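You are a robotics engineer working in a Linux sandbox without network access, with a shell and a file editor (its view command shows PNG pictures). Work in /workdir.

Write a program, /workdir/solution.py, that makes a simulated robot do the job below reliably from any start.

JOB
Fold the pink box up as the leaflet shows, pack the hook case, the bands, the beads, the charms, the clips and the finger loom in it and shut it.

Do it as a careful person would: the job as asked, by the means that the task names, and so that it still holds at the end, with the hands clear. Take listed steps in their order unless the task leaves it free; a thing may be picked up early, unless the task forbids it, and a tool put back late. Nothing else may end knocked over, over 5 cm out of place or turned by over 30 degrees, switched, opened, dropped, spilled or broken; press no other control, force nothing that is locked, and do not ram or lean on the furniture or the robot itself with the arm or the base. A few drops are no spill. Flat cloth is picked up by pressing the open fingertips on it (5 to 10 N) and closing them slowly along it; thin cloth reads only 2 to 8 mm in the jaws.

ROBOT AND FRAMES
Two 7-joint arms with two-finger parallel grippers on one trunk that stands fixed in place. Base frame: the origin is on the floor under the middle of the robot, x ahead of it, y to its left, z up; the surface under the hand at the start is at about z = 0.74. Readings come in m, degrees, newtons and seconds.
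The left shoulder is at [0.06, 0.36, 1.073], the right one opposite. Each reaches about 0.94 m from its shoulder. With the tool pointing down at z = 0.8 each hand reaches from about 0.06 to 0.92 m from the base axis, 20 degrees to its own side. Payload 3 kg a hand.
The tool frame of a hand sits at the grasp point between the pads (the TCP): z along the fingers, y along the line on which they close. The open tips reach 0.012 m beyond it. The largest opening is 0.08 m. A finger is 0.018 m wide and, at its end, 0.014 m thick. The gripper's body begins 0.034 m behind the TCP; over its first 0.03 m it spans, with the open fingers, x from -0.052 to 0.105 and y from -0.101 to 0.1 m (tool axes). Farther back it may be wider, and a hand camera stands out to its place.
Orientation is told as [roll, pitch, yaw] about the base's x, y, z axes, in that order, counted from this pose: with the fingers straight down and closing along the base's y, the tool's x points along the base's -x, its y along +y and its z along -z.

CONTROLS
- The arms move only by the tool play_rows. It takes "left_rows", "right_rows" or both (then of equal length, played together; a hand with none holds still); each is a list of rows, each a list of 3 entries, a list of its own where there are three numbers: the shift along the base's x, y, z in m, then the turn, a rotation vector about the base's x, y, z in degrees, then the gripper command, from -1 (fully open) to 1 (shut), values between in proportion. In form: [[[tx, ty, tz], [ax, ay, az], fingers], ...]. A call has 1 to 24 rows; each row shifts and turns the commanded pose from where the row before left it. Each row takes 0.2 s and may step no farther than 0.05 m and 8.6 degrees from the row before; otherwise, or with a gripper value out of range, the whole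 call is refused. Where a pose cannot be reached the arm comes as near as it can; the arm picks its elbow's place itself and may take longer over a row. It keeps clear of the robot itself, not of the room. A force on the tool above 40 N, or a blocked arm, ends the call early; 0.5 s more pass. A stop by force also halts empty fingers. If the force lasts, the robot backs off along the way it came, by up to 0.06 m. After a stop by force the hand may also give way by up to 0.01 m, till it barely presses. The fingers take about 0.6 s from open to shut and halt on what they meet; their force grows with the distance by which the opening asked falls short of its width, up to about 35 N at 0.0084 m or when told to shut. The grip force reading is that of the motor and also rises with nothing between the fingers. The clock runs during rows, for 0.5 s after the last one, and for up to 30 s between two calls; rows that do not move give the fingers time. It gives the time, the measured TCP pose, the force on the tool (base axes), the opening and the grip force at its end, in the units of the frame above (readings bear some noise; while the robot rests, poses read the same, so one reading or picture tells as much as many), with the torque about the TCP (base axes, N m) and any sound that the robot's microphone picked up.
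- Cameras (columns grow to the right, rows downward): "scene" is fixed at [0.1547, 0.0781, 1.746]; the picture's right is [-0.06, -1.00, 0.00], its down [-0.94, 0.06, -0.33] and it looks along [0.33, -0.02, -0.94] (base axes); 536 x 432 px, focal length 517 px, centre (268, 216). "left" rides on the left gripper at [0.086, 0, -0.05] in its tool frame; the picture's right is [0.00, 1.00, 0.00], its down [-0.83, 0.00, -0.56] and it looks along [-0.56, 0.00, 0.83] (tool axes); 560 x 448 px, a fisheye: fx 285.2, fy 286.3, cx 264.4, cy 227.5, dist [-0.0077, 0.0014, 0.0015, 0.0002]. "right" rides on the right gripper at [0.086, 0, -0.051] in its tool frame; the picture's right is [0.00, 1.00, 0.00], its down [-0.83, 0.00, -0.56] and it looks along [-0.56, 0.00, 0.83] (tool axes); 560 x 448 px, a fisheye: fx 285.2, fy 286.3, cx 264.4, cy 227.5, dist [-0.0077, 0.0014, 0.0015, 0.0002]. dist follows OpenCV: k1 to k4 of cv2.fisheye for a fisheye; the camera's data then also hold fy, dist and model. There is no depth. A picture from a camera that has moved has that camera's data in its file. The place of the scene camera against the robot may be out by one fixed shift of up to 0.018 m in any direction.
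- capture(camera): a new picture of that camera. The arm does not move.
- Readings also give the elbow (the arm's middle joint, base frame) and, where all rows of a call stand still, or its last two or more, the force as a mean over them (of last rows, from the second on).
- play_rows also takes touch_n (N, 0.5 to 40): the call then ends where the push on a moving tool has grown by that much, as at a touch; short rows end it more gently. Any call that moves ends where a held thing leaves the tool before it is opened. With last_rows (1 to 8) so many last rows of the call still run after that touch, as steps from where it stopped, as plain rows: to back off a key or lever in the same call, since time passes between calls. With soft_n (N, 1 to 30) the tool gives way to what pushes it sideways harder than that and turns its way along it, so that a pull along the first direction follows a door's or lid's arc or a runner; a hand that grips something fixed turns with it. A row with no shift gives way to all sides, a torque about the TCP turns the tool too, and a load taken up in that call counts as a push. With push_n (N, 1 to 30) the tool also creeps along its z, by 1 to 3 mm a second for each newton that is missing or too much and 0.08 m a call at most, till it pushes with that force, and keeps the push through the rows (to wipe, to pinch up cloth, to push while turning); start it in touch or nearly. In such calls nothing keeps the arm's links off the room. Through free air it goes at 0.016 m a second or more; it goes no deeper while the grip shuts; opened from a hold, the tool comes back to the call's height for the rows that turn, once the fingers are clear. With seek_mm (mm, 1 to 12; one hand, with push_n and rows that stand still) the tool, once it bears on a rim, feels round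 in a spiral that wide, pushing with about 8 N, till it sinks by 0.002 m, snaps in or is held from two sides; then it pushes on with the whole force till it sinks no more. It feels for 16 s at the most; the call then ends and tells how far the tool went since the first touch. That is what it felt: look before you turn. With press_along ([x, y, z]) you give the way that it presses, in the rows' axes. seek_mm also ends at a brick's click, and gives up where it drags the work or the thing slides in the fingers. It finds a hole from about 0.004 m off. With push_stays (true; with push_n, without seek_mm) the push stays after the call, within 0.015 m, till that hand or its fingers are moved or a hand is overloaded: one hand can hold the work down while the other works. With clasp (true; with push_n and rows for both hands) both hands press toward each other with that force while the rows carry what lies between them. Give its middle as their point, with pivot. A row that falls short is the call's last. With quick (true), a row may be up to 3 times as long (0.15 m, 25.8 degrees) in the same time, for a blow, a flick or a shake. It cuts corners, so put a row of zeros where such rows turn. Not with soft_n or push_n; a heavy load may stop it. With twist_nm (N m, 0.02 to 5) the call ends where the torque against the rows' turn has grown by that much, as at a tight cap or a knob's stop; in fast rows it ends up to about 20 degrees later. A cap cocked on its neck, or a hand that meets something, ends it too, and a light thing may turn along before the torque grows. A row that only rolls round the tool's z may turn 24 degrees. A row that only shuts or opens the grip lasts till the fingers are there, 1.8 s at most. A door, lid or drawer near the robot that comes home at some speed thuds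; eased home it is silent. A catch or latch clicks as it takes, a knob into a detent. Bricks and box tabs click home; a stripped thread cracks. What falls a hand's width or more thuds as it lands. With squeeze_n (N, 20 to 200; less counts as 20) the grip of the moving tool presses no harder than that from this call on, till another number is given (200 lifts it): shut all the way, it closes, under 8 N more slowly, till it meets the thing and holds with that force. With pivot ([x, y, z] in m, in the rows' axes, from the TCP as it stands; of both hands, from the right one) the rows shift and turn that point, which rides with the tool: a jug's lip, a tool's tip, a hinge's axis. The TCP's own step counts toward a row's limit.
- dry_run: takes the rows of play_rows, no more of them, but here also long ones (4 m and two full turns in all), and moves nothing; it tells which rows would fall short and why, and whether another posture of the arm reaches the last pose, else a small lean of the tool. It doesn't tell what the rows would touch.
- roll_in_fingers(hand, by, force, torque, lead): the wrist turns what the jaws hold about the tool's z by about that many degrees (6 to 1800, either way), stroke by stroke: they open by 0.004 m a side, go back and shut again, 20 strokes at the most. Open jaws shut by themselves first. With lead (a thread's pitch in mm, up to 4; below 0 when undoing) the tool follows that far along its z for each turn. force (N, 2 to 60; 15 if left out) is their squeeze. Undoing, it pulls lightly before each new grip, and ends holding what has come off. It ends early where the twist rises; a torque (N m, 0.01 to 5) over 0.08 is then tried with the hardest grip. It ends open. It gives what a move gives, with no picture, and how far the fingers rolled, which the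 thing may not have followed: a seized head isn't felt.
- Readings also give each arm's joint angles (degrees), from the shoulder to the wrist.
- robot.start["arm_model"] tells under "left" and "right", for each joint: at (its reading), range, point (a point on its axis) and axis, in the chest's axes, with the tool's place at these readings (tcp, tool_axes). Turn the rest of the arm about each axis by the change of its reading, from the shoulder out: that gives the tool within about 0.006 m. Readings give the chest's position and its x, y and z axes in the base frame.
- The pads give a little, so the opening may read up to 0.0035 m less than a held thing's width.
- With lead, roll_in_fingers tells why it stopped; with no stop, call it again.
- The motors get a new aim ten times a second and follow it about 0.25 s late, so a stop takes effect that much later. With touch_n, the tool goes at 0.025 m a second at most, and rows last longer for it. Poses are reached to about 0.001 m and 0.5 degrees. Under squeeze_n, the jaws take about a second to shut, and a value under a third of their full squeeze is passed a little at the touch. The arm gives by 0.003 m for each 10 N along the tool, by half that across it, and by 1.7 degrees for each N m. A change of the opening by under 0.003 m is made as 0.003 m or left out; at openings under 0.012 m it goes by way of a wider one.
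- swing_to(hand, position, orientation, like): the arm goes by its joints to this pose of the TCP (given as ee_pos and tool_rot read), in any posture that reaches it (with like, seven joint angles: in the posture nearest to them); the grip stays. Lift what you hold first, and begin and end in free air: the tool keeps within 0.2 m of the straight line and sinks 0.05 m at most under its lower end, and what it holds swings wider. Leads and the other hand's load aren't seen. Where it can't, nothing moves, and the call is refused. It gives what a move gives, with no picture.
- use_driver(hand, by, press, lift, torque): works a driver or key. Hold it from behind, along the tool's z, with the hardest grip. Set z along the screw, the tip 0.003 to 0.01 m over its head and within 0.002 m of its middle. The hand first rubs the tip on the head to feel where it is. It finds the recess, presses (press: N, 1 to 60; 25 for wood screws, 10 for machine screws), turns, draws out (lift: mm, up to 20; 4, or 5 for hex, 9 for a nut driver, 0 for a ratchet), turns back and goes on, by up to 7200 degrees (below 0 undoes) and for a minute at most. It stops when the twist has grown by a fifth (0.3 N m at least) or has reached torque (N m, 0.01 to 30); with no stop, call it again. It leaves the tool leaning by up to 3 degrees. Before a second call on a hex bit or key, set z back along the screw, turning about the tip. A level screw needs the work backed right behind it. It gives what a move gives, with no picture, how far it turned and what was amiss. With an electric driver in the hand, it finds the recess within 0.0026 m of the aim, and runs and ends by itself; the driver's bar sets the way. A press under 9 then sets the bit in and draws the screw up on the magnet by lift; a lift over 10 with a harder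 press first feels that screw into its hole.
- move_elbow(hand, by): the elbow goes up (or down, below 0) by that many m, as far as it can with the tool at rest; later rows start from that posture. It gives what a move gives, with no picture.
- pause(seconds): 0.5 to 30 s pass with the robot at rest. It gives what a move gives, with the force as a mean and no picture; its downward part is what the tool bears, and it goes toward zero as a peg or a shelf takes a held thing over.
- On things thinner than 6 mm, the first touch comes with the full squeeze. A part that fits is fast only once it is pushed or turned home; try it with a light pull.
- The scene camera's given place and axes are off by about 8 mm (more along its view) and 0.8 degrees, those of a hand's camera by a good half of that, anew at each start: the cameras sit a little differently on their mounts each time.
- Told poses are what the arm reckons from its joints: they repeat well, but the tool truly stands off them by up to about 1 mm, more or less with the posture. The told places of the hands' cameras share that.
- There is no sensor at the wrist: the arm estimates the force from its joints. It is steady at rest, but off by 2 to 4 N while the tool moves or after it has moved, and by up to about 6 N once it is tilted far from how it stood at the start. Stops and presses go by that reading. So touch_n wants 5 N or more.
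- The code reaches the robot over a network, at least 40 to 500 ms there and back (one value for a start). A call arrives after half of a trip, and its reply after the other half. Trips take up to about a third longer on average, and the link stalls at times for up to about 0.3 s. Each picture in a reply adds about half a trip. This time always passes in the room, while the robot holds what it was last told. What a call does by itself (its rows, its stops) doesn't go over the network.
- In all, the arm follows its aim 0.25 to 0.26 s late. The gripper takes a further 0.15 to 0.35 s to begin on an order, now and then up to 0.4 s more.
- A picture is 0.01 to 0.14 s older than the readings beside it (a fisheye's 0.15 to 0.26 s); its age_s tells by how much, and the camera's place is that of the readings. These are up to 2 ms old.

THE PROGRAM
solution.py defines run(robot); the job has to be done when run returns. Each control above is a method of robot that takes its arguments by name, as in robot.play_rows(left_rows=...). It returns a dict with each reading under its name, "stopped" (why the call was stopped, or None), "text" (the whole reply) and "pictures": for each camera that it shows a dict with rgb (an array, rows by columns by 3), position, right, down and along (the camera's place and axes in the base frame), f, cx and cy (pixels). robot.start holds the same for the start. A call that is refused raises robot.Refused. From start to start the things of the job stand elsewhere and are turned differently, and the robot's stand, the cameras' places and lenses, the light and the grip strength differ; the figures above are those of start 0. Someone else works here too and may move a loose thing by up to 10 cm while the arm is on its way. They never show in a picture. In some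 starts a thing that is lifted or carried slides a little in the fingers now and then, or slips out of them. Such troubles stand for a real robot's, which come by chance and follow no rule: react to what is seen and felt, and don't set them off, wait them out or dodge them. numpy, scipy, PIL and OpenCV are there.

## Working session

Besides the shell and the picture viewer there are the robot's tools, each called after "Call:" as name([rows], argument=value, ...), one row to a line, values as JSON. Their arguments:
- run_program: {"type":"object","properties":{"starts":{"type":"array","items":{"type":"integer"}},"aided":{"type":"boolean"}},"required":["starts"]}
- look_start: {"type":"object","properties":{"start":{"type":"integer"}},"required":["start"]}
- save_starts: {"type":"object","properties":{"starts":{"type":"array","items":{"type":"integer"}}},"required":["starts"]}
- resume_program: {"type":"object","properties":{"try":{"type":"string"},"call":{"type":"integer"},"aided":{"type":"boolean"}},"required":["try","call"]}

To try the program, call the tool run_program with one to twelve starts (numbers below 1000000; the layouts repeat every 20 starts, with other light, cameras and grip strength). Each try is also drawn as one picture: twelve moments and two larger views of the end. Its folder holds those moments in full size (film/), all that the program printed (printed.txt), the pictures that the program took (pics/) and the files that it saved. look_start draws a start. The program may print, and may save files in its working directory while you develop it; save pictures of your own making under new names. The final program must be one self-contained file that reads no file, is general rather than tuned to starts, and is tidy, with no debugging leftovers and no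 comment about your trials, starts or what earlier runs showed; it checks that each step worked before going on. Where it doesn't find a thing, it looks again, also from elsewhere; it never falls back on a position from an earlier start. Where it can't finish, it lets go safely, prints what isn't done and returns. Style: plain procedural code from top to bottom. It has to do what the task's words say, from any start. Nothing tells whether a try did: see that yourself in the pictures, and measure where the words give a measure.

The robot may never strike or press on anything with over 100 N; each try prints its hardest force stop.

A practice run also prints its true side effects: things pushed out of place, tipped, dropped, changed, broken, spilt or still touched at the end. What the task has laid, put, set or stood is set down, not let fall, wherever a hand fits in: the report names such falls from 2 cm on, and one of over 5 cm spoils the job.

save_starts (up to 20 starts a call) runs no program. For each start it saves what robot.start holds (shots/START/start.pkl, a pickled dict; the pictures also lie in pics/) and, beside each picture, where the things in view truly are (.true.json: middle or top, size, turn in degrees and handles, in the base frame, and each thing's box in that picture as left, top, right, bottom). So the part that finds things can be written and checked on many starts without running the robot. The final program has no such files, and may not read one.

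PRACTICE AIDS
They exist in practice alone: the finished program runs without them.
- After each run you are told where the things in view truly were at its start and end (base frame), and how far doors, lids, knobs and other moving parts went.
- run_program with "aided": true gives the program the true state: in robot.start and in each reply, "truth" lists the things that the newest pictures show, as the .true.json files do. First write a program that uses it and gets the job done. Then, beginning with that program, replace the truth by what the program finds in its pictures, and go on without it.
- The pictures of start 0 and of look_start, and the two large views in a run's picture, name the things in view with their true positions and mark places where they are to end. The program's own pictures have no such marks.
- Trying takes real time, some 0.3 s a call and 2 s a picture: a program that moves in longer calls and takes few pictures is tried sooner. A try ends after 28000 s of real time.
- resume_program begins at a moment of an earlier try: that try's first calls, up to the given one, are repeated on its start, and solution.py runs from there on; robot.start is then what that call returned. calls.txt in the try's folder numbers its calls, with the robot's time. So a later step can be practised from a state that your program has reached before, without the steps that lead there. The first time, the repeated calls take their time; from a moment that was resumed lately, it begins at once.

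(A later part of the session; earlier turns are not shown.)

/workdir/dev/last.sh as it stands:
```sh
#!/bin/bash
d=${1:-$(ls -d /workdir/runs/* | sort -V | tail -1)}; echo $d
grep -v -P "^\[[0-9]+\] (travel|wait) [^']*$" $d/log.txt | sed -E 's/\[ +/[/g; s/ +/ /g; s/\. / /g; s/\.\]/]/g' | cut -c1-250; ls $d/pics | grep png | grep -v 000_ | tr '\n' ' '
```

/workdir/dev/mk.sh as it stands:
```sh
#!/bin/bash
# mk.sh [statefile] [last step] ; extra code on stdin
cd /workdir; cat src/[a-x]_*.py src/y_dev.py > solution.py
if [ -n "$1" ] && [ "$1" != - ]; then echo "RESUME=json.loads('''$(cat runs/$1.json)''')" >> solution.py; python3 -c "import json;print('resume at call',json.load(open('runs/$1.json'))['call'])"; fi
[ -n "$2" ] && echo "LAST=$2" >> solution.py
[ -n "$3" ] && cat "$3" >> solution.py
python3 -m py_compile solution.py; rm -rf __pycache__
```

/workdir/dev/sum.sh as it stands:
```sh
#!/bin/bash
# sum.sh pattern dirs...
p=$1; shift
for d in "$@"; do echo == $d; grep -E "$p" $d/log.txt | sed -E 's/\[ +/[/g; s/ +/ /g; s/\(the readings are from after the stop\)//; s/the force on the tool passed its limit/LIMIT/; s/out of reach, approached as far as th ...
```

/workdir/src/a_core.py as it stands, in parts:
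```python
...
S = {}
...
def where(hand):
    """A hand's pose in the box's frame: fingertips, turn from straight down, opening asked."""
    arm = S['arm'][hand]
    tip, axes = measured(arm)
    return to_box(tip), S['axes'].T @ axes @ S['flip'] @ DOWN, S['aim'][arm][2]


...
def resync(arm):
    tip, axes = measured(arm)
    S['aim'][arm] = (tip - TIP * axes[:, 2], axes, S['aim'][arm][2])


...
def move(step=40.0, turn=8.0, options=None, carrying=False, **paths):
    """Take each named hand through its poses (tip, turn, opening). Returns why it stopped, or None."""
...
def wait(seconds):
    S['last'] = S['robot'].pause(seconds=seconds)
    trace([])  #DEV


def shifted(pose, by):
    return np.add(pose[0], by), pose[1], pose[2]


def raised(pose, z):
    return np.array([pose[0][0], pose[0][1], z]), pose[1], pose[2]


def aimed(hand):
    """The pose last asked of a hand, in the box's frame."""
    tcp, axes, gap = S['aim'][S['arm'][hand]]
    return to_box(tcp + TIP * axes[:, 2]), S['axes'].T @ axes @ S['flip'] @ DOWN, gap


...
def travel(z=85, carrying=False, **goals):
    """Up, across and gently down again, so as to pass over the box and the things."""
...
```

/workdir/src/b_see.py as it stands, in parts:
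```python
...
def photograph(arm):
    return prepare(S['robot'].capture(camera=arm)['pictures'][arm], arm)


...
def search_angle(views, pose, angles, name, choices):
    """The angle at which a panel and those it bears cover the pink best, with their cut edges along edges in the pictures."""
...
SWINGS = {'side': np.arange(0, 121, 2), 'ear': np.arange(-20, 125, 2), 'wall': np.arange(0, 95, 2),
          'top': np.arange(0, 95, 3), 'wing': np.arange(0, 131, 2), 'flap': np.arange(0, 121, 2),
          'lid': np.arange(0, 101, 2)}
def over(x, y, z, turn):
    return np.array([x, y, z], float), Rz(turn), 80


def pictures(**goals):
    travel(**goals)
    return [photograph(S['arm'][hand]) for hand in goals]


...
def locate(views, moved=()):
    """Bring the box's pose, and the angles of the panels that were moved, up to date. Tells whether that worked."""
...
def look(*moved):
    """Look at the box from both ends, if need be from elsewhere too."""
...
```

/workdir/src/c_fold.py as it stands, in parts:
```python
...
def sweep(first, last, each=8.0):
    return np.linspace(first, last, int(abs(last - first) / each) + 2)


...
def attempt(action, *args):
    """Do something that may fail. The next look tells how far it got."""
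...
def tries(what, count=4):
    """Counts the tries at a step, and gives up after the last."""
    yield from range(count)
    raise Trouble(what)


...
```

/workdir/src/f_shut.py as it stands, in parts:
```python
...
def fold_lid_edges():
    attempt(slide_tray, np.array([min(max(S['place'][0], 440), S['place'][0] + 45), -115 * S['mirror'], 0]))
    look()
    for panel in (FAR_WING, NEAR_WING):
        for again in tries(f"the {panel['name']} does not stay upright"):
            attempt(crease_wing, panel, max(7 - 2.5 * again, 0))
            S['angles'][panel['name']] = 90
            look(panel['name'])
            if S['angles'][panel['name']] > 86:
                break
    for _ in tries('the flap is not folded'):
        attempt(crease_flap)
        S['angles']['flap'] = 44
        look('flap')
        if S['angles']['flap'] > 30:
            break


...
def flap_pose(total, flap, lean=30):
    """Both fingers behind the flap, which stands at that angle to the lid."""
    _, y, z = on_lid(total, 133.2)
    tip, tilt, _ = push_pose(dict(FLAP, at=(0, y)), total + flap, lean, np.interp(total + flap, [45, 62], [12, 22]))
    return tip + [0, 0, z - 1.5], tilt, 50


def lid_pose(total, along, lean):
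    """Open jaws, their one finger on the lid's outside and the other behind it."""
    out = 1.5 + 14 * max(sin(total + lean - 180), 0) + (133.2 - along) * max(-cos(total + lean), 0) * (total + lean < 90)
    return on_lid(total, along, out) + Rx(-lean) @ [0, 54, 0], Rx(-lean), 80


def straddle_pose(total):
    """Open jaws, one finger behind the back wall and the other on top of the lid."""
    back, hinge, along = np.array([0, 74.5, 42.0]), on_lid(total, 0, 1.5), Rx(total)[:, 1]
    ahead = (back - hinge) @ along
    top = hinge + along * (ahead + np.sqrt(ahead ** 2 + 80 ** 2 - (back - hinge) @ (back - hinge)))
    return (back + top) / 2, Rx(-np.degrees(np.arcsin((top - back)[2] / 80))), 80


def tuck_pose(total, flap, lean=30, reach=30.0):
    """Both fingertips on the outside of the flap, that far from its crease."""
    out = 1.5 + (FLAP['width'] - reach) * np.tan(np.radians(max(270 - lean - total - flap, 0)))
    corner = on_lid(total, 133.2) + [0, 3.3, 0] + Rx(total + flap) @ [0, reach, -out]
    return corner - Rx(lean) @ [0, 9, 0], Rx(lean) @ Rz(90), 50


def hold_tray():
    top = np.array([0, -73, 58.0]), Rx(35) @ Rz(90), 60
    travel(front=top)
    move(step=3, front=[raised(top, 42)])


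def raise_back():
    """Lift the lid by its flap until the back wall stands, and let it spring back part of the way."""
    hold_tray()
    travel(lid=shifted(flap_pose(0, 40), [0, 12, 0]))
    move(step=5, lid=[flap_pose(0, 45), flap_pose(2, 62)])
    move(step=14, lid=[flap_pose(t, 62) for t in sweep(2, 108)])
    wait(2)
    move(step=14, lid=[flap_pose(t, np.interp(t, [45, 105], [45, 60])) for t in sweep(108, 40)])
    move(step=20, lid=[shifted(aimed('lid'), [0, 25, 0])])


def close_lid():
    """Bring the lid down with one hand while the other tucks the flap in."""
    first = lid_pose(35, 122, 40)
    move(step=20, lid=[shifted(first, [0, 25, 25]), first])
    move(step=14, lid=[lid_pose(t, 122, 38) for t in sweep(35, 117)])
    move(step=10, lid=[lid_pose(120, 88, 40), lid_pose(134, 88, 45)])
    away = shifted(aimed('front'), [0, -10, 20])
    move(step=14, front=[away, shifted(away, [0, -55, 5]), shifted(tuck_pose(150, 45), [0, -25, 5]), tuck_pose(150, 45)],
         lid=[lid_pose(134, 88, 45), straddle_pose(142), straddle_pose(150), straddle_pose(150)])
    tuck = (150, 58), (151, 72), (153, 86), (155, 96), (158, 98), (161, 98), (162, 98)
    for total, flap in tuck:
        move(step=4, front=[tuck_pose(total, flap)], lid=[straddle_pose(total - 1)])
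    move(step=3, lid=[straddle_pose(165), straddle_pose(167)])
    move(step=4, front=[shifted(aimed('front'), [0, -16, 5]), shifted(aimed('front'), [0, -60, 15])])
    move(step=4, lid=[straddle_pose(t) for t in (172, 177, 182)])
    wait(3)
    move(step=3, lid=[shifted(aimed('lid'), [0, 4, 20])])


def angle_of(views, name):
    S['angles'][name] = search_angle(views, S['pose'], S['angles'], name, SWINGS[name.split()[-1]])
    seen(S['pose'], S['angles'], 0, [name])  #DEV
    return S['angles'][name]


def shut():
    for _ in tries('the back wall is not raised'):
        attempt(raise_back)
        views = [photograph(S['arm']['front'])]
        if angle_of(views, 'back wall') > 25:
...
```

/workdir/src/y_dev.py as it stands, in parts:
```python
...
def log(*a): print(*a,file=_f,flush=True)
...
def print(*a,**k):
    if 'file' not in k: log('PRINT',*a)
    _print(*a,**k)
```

```bash
cd /workdir; for s in 106 118 102; do echo == $s; sed -n '/STEP 7/,$p' runs/068_start$s/log.txt | sed -E 's/\[ +/[/g; s/ +/ /g' | grep -v "travel" | cut -c1-230; done; N=30 dev/sum.sh "limit|MOVED|TILT|SWING|reach" runs/068_*
```

```text
== 106
[396] STEP 7 t=773
[399] hold_tray<raise_back f[1. -74.7 47.7] F[-1 -2 14] g60 |[0 0 1] -0 0
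[402] raise_back<attempt l[0.2 267.8 16.1] F[-1 2 1] g50 fl=59 |[0 0 1] -0 0
[403] raise_back<attempt l[-0.1 78.2 185.6] F[-2 0 1] g50 li=12 fl=51 |[0 0 1] -0 0
[404] raise_back<attempt l[-0.2 23.3 181.5] F[0 1 1] g50 li=17 |[0 0 2] -0 0
[405] wait<raise_back li=17 |[0 0 1] -0 0
[406] raise_back<attempt l[-0.1 222.4 126. ] F[0 2 1] g50 li=5 |[0 0 1] -0 0
[407] raise_back<attempt l[-0. 247.2 125.3] F[-3 0 0] g50 li=5 |[0 0 1] -0 0
[408] cap right li=5 |[0 0 1] -0 0
[408] SEEN [442.2 -113.3 0. ] 0.00 err [0.2 -0.3] 0.0 bawa=36/-0
[409] close_lid<shut l[-0.2 254.7 59.5] F[-2 1 0] g80 li=5 |[0 0 1] -0 0
[410] close_lid<shut l[0.1 60.6 124.8] F[0 1 0] g80 li=26 |[0 0 2] -0 0
[411] close_lid<shut l[0.2 50. 75. ] F[-2 2 2] g80 bawa=91 li=43 |[0 0 1] -0 0
[412] close_lid<shut f[0.9 -81.6 112. ] F[1 -2 2] g50 l[-0. 41.8 65.5] F[-1 0 3] g80 bawa=90 li=56 fl=51 |[0 -6 1] -0 0
[413] close_lid<shut f[1.1 -79.6 102.9] F[-1 1 2] g50 l[0.1 41.2 65. ] F[0 -1 1] g80 bawa=90 li=58 fl=58 |[0 -4 1] -0 0
[414] close_lid<shut f[1. -75.8 91.4] F[0 -1 2] g50 l[0.2 41.6 64.8] F[0 -1 0] g80 bawa=90 li=62 fl=63 |[1 2 1] -1 0
[415] close_lid<shut f[1.4 -70.8 79.7] F[3 -2 1] g50 l[0.6 41.1 63.5] F[-1 3 3] g80 bawa=90 li=64 fl=82 |[1 2 1] -1 0
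[416] close_lid<shut f[1.3 -66.9 72.5] F[2 -2 0] g50 l[0.3 40.3 62.9] F[0 2 4] g80 bawa=90 li=65 fl=95 |[2 2 1] -0 0
[417] close_lid<shut f[0.8 -67.4 65.4] F[1 -3 1] g50 l[-0. 39.2 61.5] F[-1 4 2] g80 bawa=90 li=66 fl=98 |[1 2 1] -0 0
[418] close_lid<shut f[0.8 -68.3 58.3] F[1 -3 1] g50 l[-0.1 38.3 59.5] F[-3 3 2] g80 bawa=90 li=70 fl=97 |[1 2 1] -0 0
[419] close_lid<shut f[0.7 -69. 55.7] F[1 -3 1] g50 l[0.7 38.1 58.9] F[0 3 1] g80 bawa=90 li=71 fl=97 |[2 2 1] -0 0
[420] close_lid<shut l[0.6 37.2 58.8] F[-1 7 9] g79 bawa=91 li=73 fl=97 |[2 1 1] -0 0
[421] close_lid<shut f[1.1 -128.6 70.3] F[-1 1 1] g50 bawa=90 li=73 fl=95 |[1 0 1] -0 0
[422] close_lid<shut l[2.4 33.6 66.1] F[0 0 3] g80 ['stopped in row 3 (left hand): the force on the tool passed its limit at 46 N (the readings are from after the stop); the commanded pose is now the measured one'] wato=94 inwa=85
PRINT Stopped: a hand ran into something. Not done: shutting the lid.
END t=838 fasi=90 nesi=90 fafrea=90 nefrea=90 fabaea=94 nebaea=92 frwa=89 wato=94 inwa=85 bawa=86 li=77 fawi=89 newi=88 fl=55
== 118
[400] STEP 7 t=820
[403] hold_tray<raise_back f[1. -70. 51.6] F[-2 -1 25] g59 fabaea=92 |[0 0 2] 1 0
[406] raise_back<attempt l[-2. 270.1 18.3] F[3 0 1] g50 fl=60 |[0 0 1] 1 0
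[407] raise_back<attempt l[-1.6 80.4 187. ] F[5 -1 4] g50 li=12 fl=52 |[0 0 1] -0 0
[408] raise_back<attempt l[-1.1 25. 181.6] F[3 0 2] g50 li=16 |[0 0 2] -0 0
[409] wait<raise_back li=16 |[0 0 2] -0 0
[410] raise_back<attempt l[-1.8 224.5 126.2] F[3 -2 1] g50 |[0 0 1] -0 0
[411] raise_back<attempt l[-2.1 249.2 127. ] F[5 -1 2] g50 |[0 0 1] -0 0
[412] cap left |[0 0 1] -0 0
[412] SEEN [441.6 110.5 0.2] 0.00 err [-0.4 -0.5] 0.2 bawa=38/-0
[413] close_lid<shut l[-2. 256. 59.9] F[3 -2 1] g80 |[0 1 2] -0 0
[414] close_lid<shut l[-1.1 62.3 126.2] F[1 -1 2] g80 li=25 |[0 1 2] -0 0
[415] close_lid<shut l[-1.4 52.6 76. ] F[3 -2 2] g80 bawa=91 li=41 |[0 1 2] -0 0
[416] close_lid<shut f[1.7 -79.9 111.1] F[1 -10 -2] g50 l[-0.3 45.4 70.3] F[-2 10 11] g79 fabaea=92 bawa=91 li=49 fl=68 |[1 -9 1] 1 0
[417] close_lid<shut f[1.6 -76.7 101.7] F[0 -6 -1] g50 l[-0.5 44.8 68.8] F[-1 3 8] g80 fabaea=92 bawa=91 li=50 fl=80 |[0 -9 1] 1 0
[418] close_lid<shut f[1.5 -72.9 90.7] F[1 -4 0] g50 l[-0.4 44. 67.2] F[-2 1 6] g80 fabaea=92 bawa=90 li=53 fl=91 |[0 -9 1] 1 0
[419] close_lid<shut f[1.2 -66.5 79. ] F[1 -1 1] g50 l[-1.2 42.8 65.7] F[-1 -1 5] g80 fabaea=92 bawa=90 li=55 fl=106 |[0 -8 1] 1 0
[420] close_lid<shut f[1.5 -62.5 72.5] F[1 -1 1] g50 l[-0.6 42.9 64.8] F[0 0 4] g80 fabaea=92 bawa=90 li=58 fl=113 |[0 -8 1] 1 0
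[421] close_lid<shut f[1.5 -63.4 65. ] F[0 0 1] g50 l[-1.1 41.5 62.8] F[3 0 1] g80 bawa=90 li=61 fl=114 |[0 -8 1] 1 0
[422] close_lid<shut f[1.1 -64.4 57.9] F[0 0 1] g50 l[-0.9 40.5 61.1] F[2 1 2] g80 bawa=90 li=64 fl=114 |[0 -8 1] 1 0
[423] close_lid<shut f[1.4 -64.9 55.7] F[1 1 0] g50 l[-0.9 40.1 61.2] F[1 0 3] g80 bawa=90 li=65 fl=114 |[0 -8 1] 1 0
[424] close_lid<shut l[-0.9 39. 56.7] F[0 -1 4] g80 bawa=89 li=74 fl=125 |[0 -8 1] 1 0
[425] close_lid<shut f[1.9 -124. 70.1] F[1 2 1] g50 fabaea=92 bawa=89 li=74 fl=93 |[0 -9 1] 1 0
[426] close_lid<shut l[-1. 33.7 63.1] F[1 0 2] g80 ['stopped in row 3 (right hand): the force on the tool passed its limit at 43 N (the readings are from after the stop); the commanded pose is now the measured one'] bawa=90 li=75 
PRINT Stopped: a hand ran into something. Not done: shutting the lid.
END t=888 fasi=89 nesi=89 fafrea=90 nefrea=90 fabaea=92 nebaea=93 frwa=89 wato=91 inwa=88 bawa=90 li=75 fawi=90 newi=88 fl=69
== 102
[338] STEP 7 t=640
[341] hold_tray<raise_back f[1.9 -70.7 50.5] F[-4 0 22] g60 |[0 0 2] 0 0
[344] raise_back<attempt l[-0.4 268.4 16.6] F[-1 2 -1] g50 fl=59 |[1 0 2] 0 0
[345] raise_back<attempt l[0.2 78.8 186.1] F[-1 1 0] g50 li=12 fl=52 |[1 0 2] 0 0
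[346] raise_back<attempt l[0.4 24.1 181.5] F[0 2 0] g50 li=17 |[1 0 2] 0 0
[347] wait<raise_back li=17 |[1 0 2] 0 0
[348] raise_back<attempt l[0.4 223.1 125.4] F[0 -1 0] g50 li=5 |[1 0 1] 0 0
[349] raise_back<attempt l[-0.4 248.6 125.1] F[-1 -1 -1] g50 li=5 |[1 0 1] 0 0
[350] cap right li=5 |[1 0 1] 0 0
[350] SEEN [442.2 -111.5 -0.2] 0.00 err [-0.8 0.5] -0.2 bawa=36/-0
[351] close_lid<shut l[-0.1 255.3 59.7] F[-1 0 1] g80 li=5 |[1 0 1] 0 0
[352] close_lid<shut l[0.7 61.4 124.5] F[0 0 0] g80 li=26 |[1 0 2] 0 0
[353] close_lid<shut l[0.7 50.9 75.1] F[0 1 1] g80 bawa=91 li=43 |[1 0 2] 0 0
[354] close_lid<shut f[2.6 -78. 112.2] F[0 0 -1] g50 l[1. 41.6 65.6] F[-2 2 1] g80 bawa=90 li=55 fl=59 |[1 -8 1] 0 0
[355] close_lid<shut f[2.5 -75.3 101.9] F[1 1 0] g50 l[0.7 42.6 65.2] F[-2 1 0] g80 bawa=90 li=58 fl=62 |[2 -3 1] 0 0
[356] close_lid<shut f[3. -72.3 90.6] F[0 -2 0] g50 l[1.1 42.7 64.9] F[-2 2 -2] g80 bawa=90 li=62 fl=67 |[2 3 1] 0 0
[357] close_lid<shut f[2.6 -66.9 79. ] F[-1 -3 2] g50 l[1.1 41.9 63.8] F[-2 4 -2] g80 bawa=90 li=65 fl=89 |[2 3 1] 0 0
[358] close_lid<shut f[2.2 -63.8 71.9] F[-1 -2 0] g50 l[1.5 40.7 63.1] F[-1 3 0] g80 bawa=90 li=64 fl=102 |[2 2 1] 0 0
[359] close_lid<shut f[2.3 -63.6 64.4] F[0 -2 -1] g50 l[1. 39.9 61.2] F[-1 3 -1] g80 bawa=90 li=67 fl=104 |[2 3 1] 0 0
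[360] close_lid<shut f[2.5 -64.2 57.7] F[0 -1 -2] g50 l[0.6 39.2 59.8] F[-1 3 -1] g80 bawa=90 li=69 fl=105 |[2 3 1] 0 0
[361] close_lid<shut f[2.3 -64.7 55.2] F[0 -1 -2] g50 l[1.1 38.6 58.9] F[-1 2 0] g80 bawa=90 li=70 fl=104 |[2 2 1] 0 0
[362] close_lid<shut l[1. 38.4 55.3] F[-1 4 0] g80 bawa=89 li=78 fl=102 |[2 3 1] 0 0
[363] close_lid<shut f[2.4 -124.5 70.2] F[-1 3 -2] g50 nebaea=90 bawa=86 li=80 fl=92 |[2 -1 1] 0 0
[364] close_lid<shut l[0.5 35.3 46.2] F[0 0 2] g80 nebaea=90 bawa=87 li=94 fl=86 |[2 -2 1] 0 0
[365] wait<close_lid nebaea=89 bawa=87 li=94 fl=86 |[2 -2 1] 0 0
[366] close_lid<shut l[1.2 39.1 65.6] F[-1 0 -1] g80 nebaea=89 bawa=87 li=94 fl=86 |[2 -2 1] 0 0
[368] cap right |[2 -2 1] 0 0
[369] cap left nebaea=89 |[2 -2 1] 0 0
[369] SEEN [443.6 -113.7 -0.8] 0.83 err [-0.4 0.3] -0.8 li=94/94 bawa=87/87
[371] cap right nebaea=89 |[0 0 1] 1 0
[372] cap left nebaea=89 |[0 0 1] 1 0
PRINT The box is folded, packed and shut.
END t=715 fasi=89 nesi=89 fafrea=90 nefrea=90 fabaea=89 nebaea=89 frwa=89 wato=88 inwa=91 bawa=87 li=94 fawi=88 newi=88 fl=86
== runs/068_start102
SWING left
SWING left
== runs/068_start106
[63] slide_blank<attempt l[35.9 124. 3.2] F[-1 0 1] g10 f[75.7 -152.2 3.4] F[-1 0 2] g0 ['stopped in row 8 (left hand): LIMIT at 40 N 
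SWING left
[194] catch_edge<raise_edge f[0.6 -184.7 1.6] F[0 -1 -1] g20 ['stopped in row 4 (right hand): LIMIT at 40 N 
[422] close_lid<shut l[2.4 33.6 66.1] F[0 0 3] g80 ['stopped in row 3 (left hand): LIMIT at 46 N 
== runs/068_start115
[32] pick<carry l[-81.7 267.8 11. ] F[1 2 0] g63 ["left hand OOR: row 5 (row 5: the arm would meet the robot's body; short by 0.004 m and 1.0 degrees)"] |[52 98 1] -6 0
SWING left
SWING right
SWING left
SWING left
SWING left
SWING left
SWING right
[268] pick<carry l[-69.7 382.7 12. ] F[1 0 1] g62 ["left hand OOR: row 5 (row 5: the arm would meet the robot's body; short by 0.003 m and 1.0 degrees)"] |[-1 -1 2] 0 0
SWING left
== runs/068_start118
SWING left
SWING right
[426] close_lid<shut l[-1. 33.7 63.1] F[1 0 2] g80 ['stopped in row 3 (right hand): LIMIT at 43 N 
== runs/068_start119
SWING right
SWING left
SWING left
SWING left
SWING left
[230] lock_front<attempt f[-0.4 -64.5 50.4] F[1 -2 3] g60 ['stopped in row 6 (right hand): LIMIT at 40 N 
SWING left
SWING right
== runs/068_start128
SWING left
```

```bash
cd /workdir; cat dev/v.py | head -40; python3 - <<'E'
exec(open('dev/v.py').read())
print(tuck_pose(162,98)[0], tuck_pose(150,45)[0], straddle_pose(150)[0], straddle_pose(161)[0], straddle_pose(167)[0], straddle_pose(182)[0])
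E
sed -n '/STEP 6/,/STEP 7/p' runs/068_start106/log.txt | tail -22 | cut -c1-200;  grep -A4 "STEP 7" runs/068_start106/log.txt | cut -c1-200
```

```text
import sys,glob,json,os,pickle
import numpy as np
from PIL import Image
src=''.join(open(f).read() for f in sorted(glob.glob('/workdir/src/[a-x]_*.py')))
exec(compile(src,'src','exec'))
S['mount']={'left':np.zeros(6),'right':np.zeros(6)}
def loadview(f):
    c=json.load(open(f[:-4]+'.json')); c['rgb']=np.array(Image.open(f).convert('RGB')); v=prepare(c,'left' if 'left' in f else 'right'); v['file']=f; v['raw']=c['rgb']; return v
def runviews(d,lo=1,hi=10**9):
    return [loadview(f) for f in sorted(glob.glob(f'/workdir/runs/{d}/pics/*.png'),key=lambda f:int(os.path.basename(f).split('_')[0])) if 'scene' not in f and lo<=int(os.path.basename(f).split('_')[0])<=hi]
def truth(s):
    T={}
    for c in ('scene','left','right'):
        for t in json.load(open(f'/workdir/shots/{s%20}/pics/000_{c}.true.json'))['things']: T[t['name']]=t
    return T
def truepose(s):
    T=truth(s); b=T['pink box']; c=np.array(b['centre'][:2])*1000
    P=[];Q=[]
    for n,q in (('lid flap',251.6),('lid',118.4),('back wall',71.6),('front wall',-71.6),('wall top',-118.8),('inner wall',-125.7)):
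        if 'pink box '+n in T: P.append(np.array(T['pink box '+n]['pivot'][:2])*1000); Q.append(q)
    P.append(c);Q.append(0); A=np.c_[np.ones(len(Q)),Q]; k=np.linalg.lstsq(A,np.array(P),rcond=None)[0]
    return np.array([*k[0],np.degrees(np.arctan2(-k[1][0],k[1][1]))])
S.update(angles={},things={},packed=[]); set_frame(420,0,0,1)
def seen(pose,angles,share,moved): print('   seen',pose,round(share,2),{n:round(angles[n]) for n in moved})
def loadstate(d,n):
    st=json.load(open(f'/workdir/runs/{d}/state{n}.json'))['S']
    S.update(mount={k:np.array(v) for k,v in st['mount'].items()},things={k:np.array(v) for k,v in st['things'].items()},angles=st['angles'],packed=st['packed'],edge=st['edge'],**{k:np.array(st[k]) for k in ('pose','place','leaflet')}); set_frame(*S['pose'],st['mirror'])
[  0.         -66.26161356  55.67730333] [  0.         -79.71125004 111.90831658] [ 0.         41.31761524 64.33672629] [ 0.         37.86493924 58.05840351] [ 0.         36.45986694 54.36722591] [ 0.         34.58181938 44.55711869]
[378] cap right   |[4 0 1] -0 0
[379] cap left   |[4 0 1] -0 0
[379] SEEN [ 442.5 -112.5    0.3] 0.88 err [0.5 0.5] 0.3 newi=89/88
[380] travel<retire l[  8.2 454.  171.5] F[ 1 -1  2] g60    |[ 0 -1  1] -0 0
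[381] travel<hold_down f[  0.9 142.8  33.5] F[-2  2  1] g70    |[ 0 -1  1] -0 0
[382] travel<hold_down f[  0.3 143.3  13.4] F[0 1 2] g70    |[ 0 -1  1] -0 0
[383] hold_down<crease_flap f[  1.  142.4   5.6] F[ 0 -1 13] g70    |[ 0 -1  1] -0 0
[384] hold_down<crease_flap f[  1.  142.5   5.4] F[-1 -3 27] g70    |[ 0 -1  1] -0 0
[385] travel<catch_edge l[ -2.6 307.7  29.6] F[ 1 -2  1] g20    |[ 0 -1  1] -0 0
[386] travel<catch_edge l[ -2.5 307.5   9.2] F[ 1 -1  2] g20    |[ 0 -1  1] -0 0
[387] catch_edge<raise_edge l[ -2.9 307.6   2.2] F[2 0 2] g20    |[ 0 -1  1] -0 0
[388] catch_edge<raise_edge l[ -2.4 307.6   1.5] F[2 0 3] g20    |[0 0 1] -0 0
[389] catch_edge<raise_edge l[ -2.4 300.5   1.5] F[-2 14  7] g20    |[0 0 1] -0 0
[390] catch_edge<raise_edge l[ -2.3 299.9   8. ] F[2 9 0] g20   fl=9 |[ 0 -1  1] -0 0
[391] catch_edge<raise_edge l[ -0.3 296.9   7.1] F[-1 17  1] g20   fl=15 |[ 0 -1  2] -0 0
[392] raise_edge<crease_flap l[ -1.1 261.4  31.7] F[1 4 1] g20   fl=88 |[ 0 -1  2] -0 0
[393] ease_off<crease_flap l[ -1.8 296.6  25.2] F[-2  0  1] g20   fl=44 |[ 0 -1  2] -0 0
[394] travel<pictures f[   1.1 -151.7  190.6] F[0 3 1] g80 l[ -1.  202.3 192.7] F[ 1 -1  3] g80    |[ 0 -1  2] -0 0
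[395] cap right   |[ 0 -1  2] -0 0
[396] cap left   |[ 0 -1  2] -0 0
[396] SEEN [ 442.2 -113.3    0. ] 0.85 err [ 0.2 -0.3] 0.0 fl=44/44
[396] STEP 7 t=773
[396] STEP 7 t=773
[397] travel<hold_tray f[  0.5 -75.   78.7] F[-1  1 -1] g60    |[0 0 2] -0 0
[398] travel<hold_tray f[  1.  -74.7  58.8] F[-1  2  0] g60    |[0 0 2] -0 0
[399] hold_tray<raise_back f[  1.  -74.7  47.7] F[-1 -2 14] g60    |[0 0 1] -0 0
[400] travel<raise_back l[ -0.1 294.9  30. ] F[-1  0  1] g50    |[0 0 1] -0 0
```

```bash
cd /workdir; python3 - <<'E'
p='src/f_shut.py'; s=open(p).read()
s=s.replace("[0, 3.3, 0]","[0, 5, 0]").replace("max(7 - 2.5 * again, 0)","max(4.5 - 2 * again, 0)")
s=s[:s.index("def raise_back():")]+'''def raise_back():
    """Lift the lid by its flap until the back wall stands, and let it spring back part of the way."""
    hold_tray()
    travel(lid=shifted(flap_pose(0, 40), [0, 12, 0]))
    move(step=5, lid=[flap_pose(0, 45), flap_pose(2, 62)])
    move(step=14, lid=[flap_pose(t, 62) for t in sweep(2, 108)])
    wait(2)
    move(step=14, lid=[flap_pose(t, np.interp(t, [45, 105], [45, 60])) for t in sweep(108, 40)])
    move(step=20, lid=[shifted(aimed('lid'), [0, 25, 0])])


def lower_lid():
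    """Bring the lid over the tray, until the hand that holds the tray has to make way for it."""
    first = lid_pose(30, 118, 40)
    move(step=20, lid=[shifted(first, [0, 25, 25]), first])
    move(step=14, lid=[lid_pose(t, 118, 38) for t in sweep(30, 117)])
    move(step=10, lid=[lid_pose(120, 88, 40), lid_pose(134, 88, 45)])
    away = shifted(aimed('front'), [0, -10, 20])
    move(step=14, front=[away, shifted(away, [0, -55, 5]), shifted(away, [0, -80, 50])],
         lid=[lid_pose(134, 88, 45), straddle_pose(142), straddle_pose(150)])


def follow_tray():
    """Hold the lid a hand's width open, wherever the tray has slid."""
    for _ in tries('the tray does not stay put'):
        move(step=4, lid=[straddle_pose(150)])
        S['angles'].update({'back wall': 90, 'lid': 58})
        before = S['origin']
        if locate(pictures(front=over(0, -150, 190, 90)), ['lid', 'flap']) and np.linalg.norm(S['origin'] - before) < 2.5:
            return


def tuck_flap(farther):
    """Push the flap in behind the front wall while the lid goes down, and press the lid home. Tells if it went."""
    move(step=20, front=[shifted(tuck_pose(150, 30), [0, -6, z]) for z in (30, 12)])
    resync(S['arm']['front'])
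    for total, flap in (150, 45), (150, 58), (151, 72), (153, 86), (155, 96), (158, 98), (161, 98), (162, 98):
        move(step=4, front=[shifted(tuck_pose(total, flap), [0, farther, 0])], lid=[straddle_pose(total - 1)])
    blocked = move(step=3, options=dict(touch_n=12), lid=[straddle_pose(165), straddle_pose(169)])
    move(step=4, front=[shifted(aimed('front'), [0, -16, 5]), shifted(aimed('front'), [0, -60, 15])])
    blocked = blocked or move(step=4, options=dict(touch_n=20), lid=[straddle_pose(t) for t in (173, 177, 182)])
    return not blocked or where('lid')[0][2] < straddle_pose(174)[0][2]


def close_lid():
    lower_lid()
    for again in tries('the flap does not go in behind the front wall'):
        follow_tray()
        if tuck_flap(1.5 * again):
            break
    wait(3)
    move(step=3, lid=[shifted(aimed('lid'), [0, 4, 20])])


def is_shut():
    S['angles'].update({'back wall': 87, 'lid': 93, 'flap': 86})
    wait(3)
    views = pictures(front=over(0, -150, 190, 90), lid=over(0, 200, 190, -90))
    return locate(views, ['lid']) and S['angles']['lid'] > 87


def shut():
    for _ in tries('the back wall is not raised'):
        attempt(raise_back)
        angle = search_angle([photograph(S['arm']['front'])], S['pose'], S['angles'], 'back wall', SWINGS['wall'])
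        log('BACK', angle)  #DEV
        if angle > 22:
            break
        look('flap')
    for _ in tries('the lid does not stay shut', 3):
        attempt(close_lid)
        if is_shut():
            return
        S['angles'].update({'back wall': 52, 'lid': 48, 'flap': 60})
        look('lid', 'back wall', 'flap')
        hold_tray()
'''
open(p,'w').write(s)
E
dev/mk.sh 068_start118/state7
```

```text
resume at call 400
```

Call:
resume_program(try="068_start118", call=400, aided=true)

```text
start 118: the program ran to its end; ended at 957 s after 65 calls; force stops 0; side effects: none; picture: runs/069_start118/film.png
truly, at the start (base frame, m): pink box middle [0.44, -0.078, 0.741], turned -157.0 degrees; hook case middle [0.342, -0.243, 0.748], turned -64.0 degrees; pink box inside top [0.441, -0.079, 0.743], turned -157.0 degrees; bands middle [0.306, 0.217, 0.75], turned -74.0 degrees; beads middle [0.414, 0.265, 0.75], turned -40.0 degrees; charms middle [0.549, 0.272, 0.75], turned 86.0 degrees; clips middle [0.266, -0.317, 0.748], turned 9.0 degrees; finger loom middle [0.348, -0.395, 0.751], turned 126.0 degrees; pink box left front ear middle [0.498, 0.054, 0.741], turned to -0.0 degrees (shut 90.0, open 0.0); pink box lid flap middle [0.548, -0.326, 0.741], turned to 0.0 degrees (shut 90.0, open 0.0); pink box lid middle [0.514, -0.247, 0.741], turned to 0.0 degrees (shut 90.0, open 0.0); pink box inner wall middle [0.381, 0.059, 0.741], turned to 0.0 degrees (shut 90.0, open 0.0); pink box right lid wing middle [0.429, -0.288, 0.741], turned to 0.0 degrees (shut 90.0, open 0.0); pink box wall top middle [0.392, 0.034, 0.741], turned to -0.0 degrees (shut 90.0, open 0.0); pink box front wall middle [0.402, 0.01, 0.741], turned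 to -0.0 degrees (shut 90.0, open 0.0); pink box left lid wing middle [0.602, -0.212, 0.741], turned to 0.0 degrees (shut 90.0, open 0.0)
truly, at the end (base frame, m): pink box middle [0.43, 0.224, 0.741], turned -179.0 degrees; hook case middle [0.439, 0.169, 0.751], turned -180.0 degrees; pink box inside top [0.43, 0.222, 0.743], turned -179.0 degrees; bands middle [0.383, 0.256, 0.753], turned -63.0 degrees; beads middle [0.43, 0.254, 0.753], turned -45.0 degrees; charms middle [0.476, 0.257, 0.753], turned 81.0 degrees; clips middle [0.389, 0.2, 0.751], turned -29.0 degrees; finger loom middle [0.469, 0.2, 0.754], turned 179.0 degrees; pink box wall top middle [0.429, 0.293, 0.789], turned to 88.6 degrees (shut 90.0, open 0.0); pink box front wall middle [0.429, 0.296, 0.765], turned to 89.4 degrees (shut 90.0, open 0.0); pink box left side middle [0.511, 0.225, 0.765], turned to 89.1 degrees (shut 90.0, open 0.0); pink box right side middle [0.348, 0.223, 0.765], turned to 89.1 degrees (shut 90.0, open 0.0); pink box lid flap middle [0.431, 0.112, 0.924], turned to 43.4 degrees (shut 90.0, open 0.0); pink box left lid wing middle [0.508, 0.129, 0.849], turned to 89.9 degrees (shut 90.0, open 0.0); pink box lid middle [0.431, 0.111, 0.843], turned to 31.8 degrees (shut 90.0, open 0.0); pink box left back ear middle [0.486, 0.157, 0.765], turned to 91.3 degrees (shut 90.0, open 0.0)
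truly, parts that move: pink box left front ear turns from 90 (shut) to 0 (open) degrees: -0 at the start, -23.1 to 143.2 on the way, 89.6 at the end; pink box lid flap turns from 90 (shut) to 0 (open) degrees: 0 at the start, 0 to 87.7 on the way, 43.4 at the end; pink box lid turns from 90 (shut) to 0 (open) degrees: 0 at the start, -0.1 to 58 on the way, 31.8 at the end; pink box inner wall turns from 90 (shut) to 0 (open) degrees: 0 at the start, 0 to 107.1 on the way, 90.6 at the end; pink box right lid wing turns from 90 (shut) to 0 (open) degrees: 0 at the start, 0 to 154.6 on the way, 88.4 at the end; pink box wall top turns from 90 (shut) to 0 (open) degrees: -0 at the start, -0.3 to 98.1 on the way, 88.6 at the end; pink box front wall turns from 90 (shut) to 0 (open) degrees: -0 at the start, -0.1 to 91 on the way, 89.4 at the end; pink box left lid wing turns from 90 (shut) to 0 (open) degrees: 0 at the start, 0 to 157.4 on the way, 89.9 at the end
Trying again: the tray does not stay put.
Trying again: the tray does not stay put.
The box is folded, packed and shut.
```

```bash
cd /workdir; dev/last.sh | cut -c1-200
```

```text
/workdir/runs/069_start118
[400] STEP 7 t=821
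[401] travel<hold_tray f[-0.5 -73 77.8] F[0 0 2] g59 |[0 0 2] 1 0
[402] travel<hold_tray f[-0.2 -73 57.8] F[1 1 1] g59 |[0 0 2] 1 0
[403] hold_tray<raise_back f[-0.2 -72.4 50.1] F[-3 0 22] g59 |[0 0 2] 1 0
[404] travel<raise_back l[-0.7 295.1 29.3] F[1 -1 3] g50 |[0 0 2] 1 0
[405] travel<raise_back l[0 295.6 9.7] F[1 -2 2] g50 |[0 0 1] 1 0
[406] raise_back<attempt l[-0.4 268 16.6] F[1 1 1] g50 fl=59 |[0 0 1] 1 0
[407] raise_back<attempt l[-0.4 78.7 186 ] F[3 0 4] g50 li=12 fl=50 |[0 0 1] -0 0
[408] raise_back<attempt l[-0.3 23.4 180.9] F[2 0 2] g50 li=17 |[0 0 2] -0 0
[409] wait<raise_back li=17 |[0 0 2] -0 0
[410] raise_back<attempt l[-0.9 222.9 125.8] F[1 -2 1] g50 li=5 |[0 0 1] -0 0
[411] raise_back<attempt l[-0.6 248.2 125.3] F[1 -3 1] g50 li=5 |[0 0 1] -0 0
[412] cap left li=5 |[0 0 1] -0 0
BACK 36.0
[413] lower_lid<close_lid l[-0.6 258.7 45.5] F[3 -1 2] g80 li=5 |[0 0 1] -0 0
[414] lower_lid<close_lid l[0.1 62.6 120.6] F[2 -1 1] g80 li=26 |[0 1 2] -0 0
[415] lower_lid<close_lid l[0.1 50.4 74.8] F[2 -1 1] g80 fabaea=92 bawa=91 li=43 |[0 1 2] -0 0
[416] lower_lid<close_lid f[-0.6 -162.7 110.9] F[1 1 1] g59 l[0.2 42.1 65.2] F[0 0 4] g80 fabaea=92 bawa=91 li=56 |[0 -5 1] 1 0
[417] follow_tray<close_lid l[0.2 42.1 65.2] F[0 -1 4] g80 fabaea=92 bawa=91 li=56 |[0 -5 1] 1 0
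[418] travel<pictures f[-0.5 -149.5 189.6] F[-1 -1 0] g80 fabaea=92 |[0 -6 1] 1 0
[419] cap left fabaea=92 |[0 -6 1] 1 0
[419] SEEN [441.8 116.4 0.4] 0.68 err [-0.2 -0.6] -0.6 li=88/56 fl=16/44
[420] follow_tray<close_lid l[-0 41.5 64 ] F[2 -1 4] g80 fabaea=92 li=56 |[0 -7 1] -0 0
[421] travel<pictures f[-0.1 -149.2 189.4] F[-1 1 0] g80 fabaea=92 |[0 -7 1] -0 0
[422] cap left fabaea=92 |[0 -7 1] -0 0
[422] SEEN [442.1 123.1 0.1] 0.76 err [0.1 0.1] 0.1 li=88/56 fl=20/44
[423] follow_tray<close_lid l[0.6 42.4 64.2] F[1 0 4] g80 fabaea=92 li=56 |[1 -7 1] -0 0
[424] travel<pictures f[-0.3 -149.2 189.6] F[-1 0 0] g80 fabaea=92 |[1 -7 1] -0 0
[425] cap left fabaea=92 |[1 -7 1] -0 0
[425] SEEN [442.1 129.4 -0.1] 0.72 err [-0.9 -0.6] -0.1 li=88/56 fl=22/44
[426] follow_tray<close_lid l[-0.1 41.2 64.7] F[1 -1 3] g80 fabaea=92 li=56 |[0 -9 1] 0 0
[427] travel<pictures f[0 -149 189.6] F[-1 1 0] g80 fabaea=92 |[0 -9 1] 0 0
[428] cap left fabaea=92 |[0 -9 1] 0 0
[428] SEEN [441.8 136.8 0.1] 0.59 err [-0.2 -1.2] 0.1 li=87/55 fl=12/44
PRINT Trying again: the tray does not stay put.
[429] attempt<shut l[0.9 49.6 78.7] F[2 -1 3] g80 f[0.5 -141.6 204.6] F[0 0 -1] g80 MOVED pink box [0 13 0] MOVED hook case [1 14 0] MOVED bands [0 13 0] MOVED beads [0 14 0] MOVED charms [1 14 0] MOV
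[430] wait<is_shut fabaea=92 li=45 fl=44 |[0 -15 1] -0 0
[431] travel<pictures f[-0.2 -149.2 190.1] F[-1 0 0] g80 l[-0.1 199.8 189.4] F[1 -2 0] g80 MOVED pink box [-5 16 0] MOVED hook case [-4 16 0] MOVED bands [-5 17 0] MOVED beads [-5 16 0] MOVED charms [
[432] cap left li=31 fl=44 |[-5 -31 1] -0 0
[433] cap right li=31 fl=44 |[-5 -31 1] -0 0
[433] SEEN [436.1 165.1 -1.8] 0.45 err [-0.9 -2.9] -1.8 li=-23/31
[434] travel<pictures f[-0.3 -149.3 190.1] F[-1 0 0] g80 l[-0.2 199.7 189.4] F[1 -2 0] g80 li=31 fl=44 |[-5 -31 1] -0 0
[435] cap left li=31 fl=44 |[-5 -31 1] -0 0
[436] cap right li=31 fl=44 |[-5 -31 1] -0 0
[436] SEEN [437.6 166.4 -0.4] 0.49 err [0.6 -1.6] -0.4 li=29/31 bawa=51/88 fl=0/44
[437] travel<pictures f[-50.3 -148.9 249.3] F[0 0 0] g80 l[-49.6 199.3 249.7] F[1 -2 1] g80 li=31 fl=44 |[-5 -31 1] -0 0
[438] cap left li=31 fl=44 |[-5 -31 1] -0 0
[439] cap right li=31 fl=44 |[-5 -31 1] -0 0
[439] SEEN [437.8 167.5 -0.3] 0.82 err [0.8 -0.5] -0.3 li=32/31 bawa=49/88 fl=54/44
[440] travel<hold_tray f[-0.6 -72.7 77.8] F[1 1 2] g59 fl=44 |[-1 0 1] 0 0
[441] travel<hold_tray f[-1 -72.3 57.9] F[0 0 2] g59 fl=44 |[-1 0 1] 0 0
[442] hold_tray<shut f[-0.2 -72.3 50.2] F[-4 -2 26] g59 fl=44 |[-1 0 1] 0 0
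[443] lower_lid<close_lid l[-0.1 257.3 43.7] F[2 -1 1] g80 |[-1 0 1] 0 0
[444] lower_lid<close_lid l[-0.3 61.5 119.2] F[2 -1 2] g80 li=43 fl=44 |[0 -1 2] 0 0
[445] lower_lid<close_lid l[-0.1 49.5 73.5] F[2 -1 2] g80 fabaea=92 bawa=87 li=49 |[0 -1 1] 0 0
[446] lower_lid<close_lid f[-1.1 -162.1 111.1] F[0 1 0] g59 l[0.5 40.8 63.8] F[1 0 2] g80 fabaea=92 bawa=91 li=58 fl=43 |[0 -5 1] 0 0
[447] follow_tray<close_lid l[0.5 40.9 63.9] F[1 0 2] g80 fabaea=92 bawa=91 li=58 fl=43 |[0 -5 1] 0 0
[448] travel<pictures f[-0 -148.7 188.9] F[-1 0 0] g80 fabaea=92 |[0 -6 1] 0 0
[449] cap left fabaea=92 |[0 -6 1] 0 0
[449] SEEN [437.6 172.6 0 ] 0.65 err [-0.4 -0.4] 0.0 li=59/58 fl=47/43
[450] follow_tray<close_lid l[0.4 40.9 63.7] F[2 -1 3] g80 fabaea=92 |[0 -5 1] -0 0
[451] travel<pictures f[-0.2 -148.9 188.9] F[0 1 -1] g80 fabaea=92 |[0 -5 1] 1 0
[452] cap left fabaea=92 |[0 -5 1] 1 0
[452] SEEN [437.7 177.8 0.2] 0.62 err [-0.3 -0.2] -0.8 li=88/58 fl=25/43
[453] follow_tray<close_lid l[0.6 40.9 63.1] F[3 -1 5] g80 fabaea=92 li=58 |[0 -5 1] 1 0
[454] travel<pictures f[-0.9 -148.6 188.9] F[-1 0 -1] g80 fabaea=92 |[0 -6 1] 1 0
[455] cap left fabaea=92 |[0 -6 1] 1 0
[455] SEEN [438.1 183.1 0.5] 0.60 err [0.1 -0.9] -0.5 li=88/58 fl=14/43
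[456] follow_tray<close_lid l[-0.5 40.4 63 ] F[3 -2 4] g80 fabaea=91 li=58 |[0 -7 1] 0 0
[457] travel<pictures f[-0.2 -148.9 189.1] F[0 0 0] g80 fabaea=91 |[0 -7 1] 0 0
[458] cap left fabaea=91 |[0 -7 1] 0 0
[458] SEEN [438.3 189.7 0.8] 0.76 err [0.3 -0.3] -0.2 li=56/58 fl=18/43
PRINT Trying again: the tray does not stay put.
[459] attempt<shut l[-0.5 47.9 78.4] F[4 -2 3] g80 f[0.2 -141.9 204.1] F[0 -1 -1] g80 MOVED pink box [0 14 0] MOVED hook case [0 15 0] MOVED bands [0 15 0] MOVED beads [1 15 0] MOVED charms [0 15 0] M
[460] wait<is_shut fabaea=91 li=46 fl=43 |[0 -14 1] 0 0
[461] travel<pictures f[-1.1 -149 189.5] F[-1 0 1] g80 l[-0.3 199 188.4] F[2 -2 2] g80 MOVED pink box [-8 20 0] MOVED hook case [-9 20 0] MOVED bands [-8 20 0] MOVED beads [-7 19 0] MOVED charms [-8 1
[462] cap left li=32 fl=43 |[-8 -34 1] 0 0
[463] cap right li=32 fl=43 |[-8 -34 1] 0 0
[463] SEEN [429.9 224.1 0.3] 0.67 err [-0.1 0.1] -0.7 li=600/32
PRINT The box is folded, packed and shut.
[464] travel<retire f[20.2 -114.5 169.9] F[-1 0 1] g59 l[16.6 564.2 168.8] F[1 -1 2] g60 fl=43 |[0 0 1] 1 0
END t=956 fasi=89 nesi=89 fafrea=90 nefrea=90 fabaea=91 nebaea=92 frwa=89 wato=89 inwa=91 bawa=88 li=32 fawi=90 newi=88 fl=43
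453_right.png 465_left.png 473_left.png 476_left.png 479_left.png 482_left.png 486_left.png 487_right.png 489_left.png 490_right.png 492_left.png 493_right.png 504_left.png 507_left.png 510_left.png 5
```

```bash
cd /workdir; python3 - <<'E'
p='src/f_shut.py'; s=open(p).read()
a=s.index("    away = shifted(aimed('front'), [0, -10, 20])"); b=s.index("def tuck_flap")
s=s[:a]+'''    move(step=5, front=[shifted(where('front'), [0, 1, 6])])
    away = shifted(aimed('front'), [0, -10, 8])
    move(step=14, front=[away, shifted(away, [0, -55, 5]), shifted(away, [0, -80, 50])],
         lid=[lid_pose(134, 88, 45), straddle_pose(142), straddle_pose(150)])


'''+s[b:]
s=s.replace("        follow_tray()\n","        move(step=4, lid=[straddle_pose(150)])\n")
s=s.replace("shifted(where('front'), [0, 1, 6])","raised(aimed('front'), 56)")
open(p,'w').write(s)
E
dev/mk.sh 068_start118/state7
```

```text
resume at call 400
```

Call:
resume_program(try="068_start118", call=400, aided=true)

```text
start 118: the program ran to its end; ended at 910 s after 38 calls; force stops 0; side effects: none; picture: runs/070_start118/film.png
truly, at the start (base frame, m): pink box middle [0.44, -0.078, 0.741], turned -157.0 degrees; hook case middle [0.342, -0.243, 0.748], turned -64.0 degrees; pink box inside top [0.441, -0.079, 0.743], turned -157.0 degrees; bands middle [0.306, 0.217, 0.75], turned -74.0 degrees; beads middle [0.414, 0.265, 0.75], turned -40.0 degrees; charms middle [0.549, 0.272, 0.75], turned 86.0 degrees; clips middle [0.266, -0.317, 0.748], turned 9.0 degrees; finger loom middle [0.348, -0.395, 0.751], turned 126.0 degrees; pink box left front ear middle [0.498, 0.054, 0.741], turned to -0.0 degrees (shut 90.0, open 0.0); pink box lid flap middle [0.548, -0.326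, 0.741], turned to 0.0 degrees (shut 90.0, open 0.0); pink box lid middle [0.514, -0.247, 0.741], turned to 0.0 degrees (shut 90.0, open 0.0); pink box inner wall middle [0.381, 0.059, 0.741], turned to 0.0 degrees (shut 90.0, open 0.0); pink box right lid wing middle [0.429, -0.288, 0.741], turned to 0.0 degrees (shut 90.0, open 0.0); pink box wall top middle [0.392, 0.034, 0.741], turned to -0.0 degrees (shut 90.0, open 0.0); pink box front wall middle [0.402, 0.01, 0.741], turned to -0.0 degrees (shut 90.0, open 0.0); pink box left lid wing middle [0.602, -0.212, 0.741], turned to 0.0 degrees (shut 90.0, open 0.0)
truly, at the end (base frame, m): pink box middle [0.44, 0.113, 0.741], turned -180.0 degrees; pink box inside top [0.44, 0.111, 0.743], turned -180.0 degrees; pink box wall top middle [0.439, 0.181, 0.789], turned to 88.5 degrees (shut 90.0, open 0.0); pink box front wall middle [0.439, 0.184, 0.765], turned to 89.4 degrees (shut 90.0, open 0.0); pink box lid flap middle [0.44, 0.173, 0.766], turned to 85.5 degrees (shut 90.0, open 0.0); pink box lid middle [0.44, 0.106, 0.787], turned to 94.1 degrees (shut 90.0, open 0.0); pink box left side middle [0.521, 0.113, 0.765], turned to 89.5 degrees (shut 90.0, open 0.0); pink box right side middle [0.358, 0.112, 0.765], turned to 89.5 degrees (shut 90.0, open 0.0); pink box back wall middle [0.44, 0.04, 0.765], turned to 87.4 degrees (shut 90.0, open 0.0)
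truly, parts that move: pink box left front ear turns from 90 (shut) to 0 (open) degrees: -0 at the start, -0 to 89.9 on the way, 89.6 at the end; pink box lid flap turns from 90 (shut) to 0 (open) degrees: 0 at the start, 0 to 103.7 on the way, 85.5 at the end; pink box lid turns from 90 (shut) to 0 (open) degrees: 0 at the start, 0 to 94.1 on the way, 94.1 at the end; pink box inner wall turns from 90 (shut) to 0 (open) degrees: 0 at the start, 0 to 90.6 on the way, 90.6 at the end; pink box right lid wing turns from 90 (shut) to 0 (open) degrees: 0 at the start, 0 to 88.5 on the way, 88.4 at the end; pink box wall top turns from 90 (shut) to 0 (open) degrees: -0 at the start, -0 to 88.6 on the way, 88.5 at the end; pink box front wall turns from 90 (shut) to 0 (open) degrees: -0 at the start, -0 to 89.9 on the way, 89.4 at the end; pink box left lid wing turns from 90 (shut) to 0 (open) degrees: 0 at the start, 0 to 90 on the way, 89.4 at the end
The box is folded, packed and shut.
```

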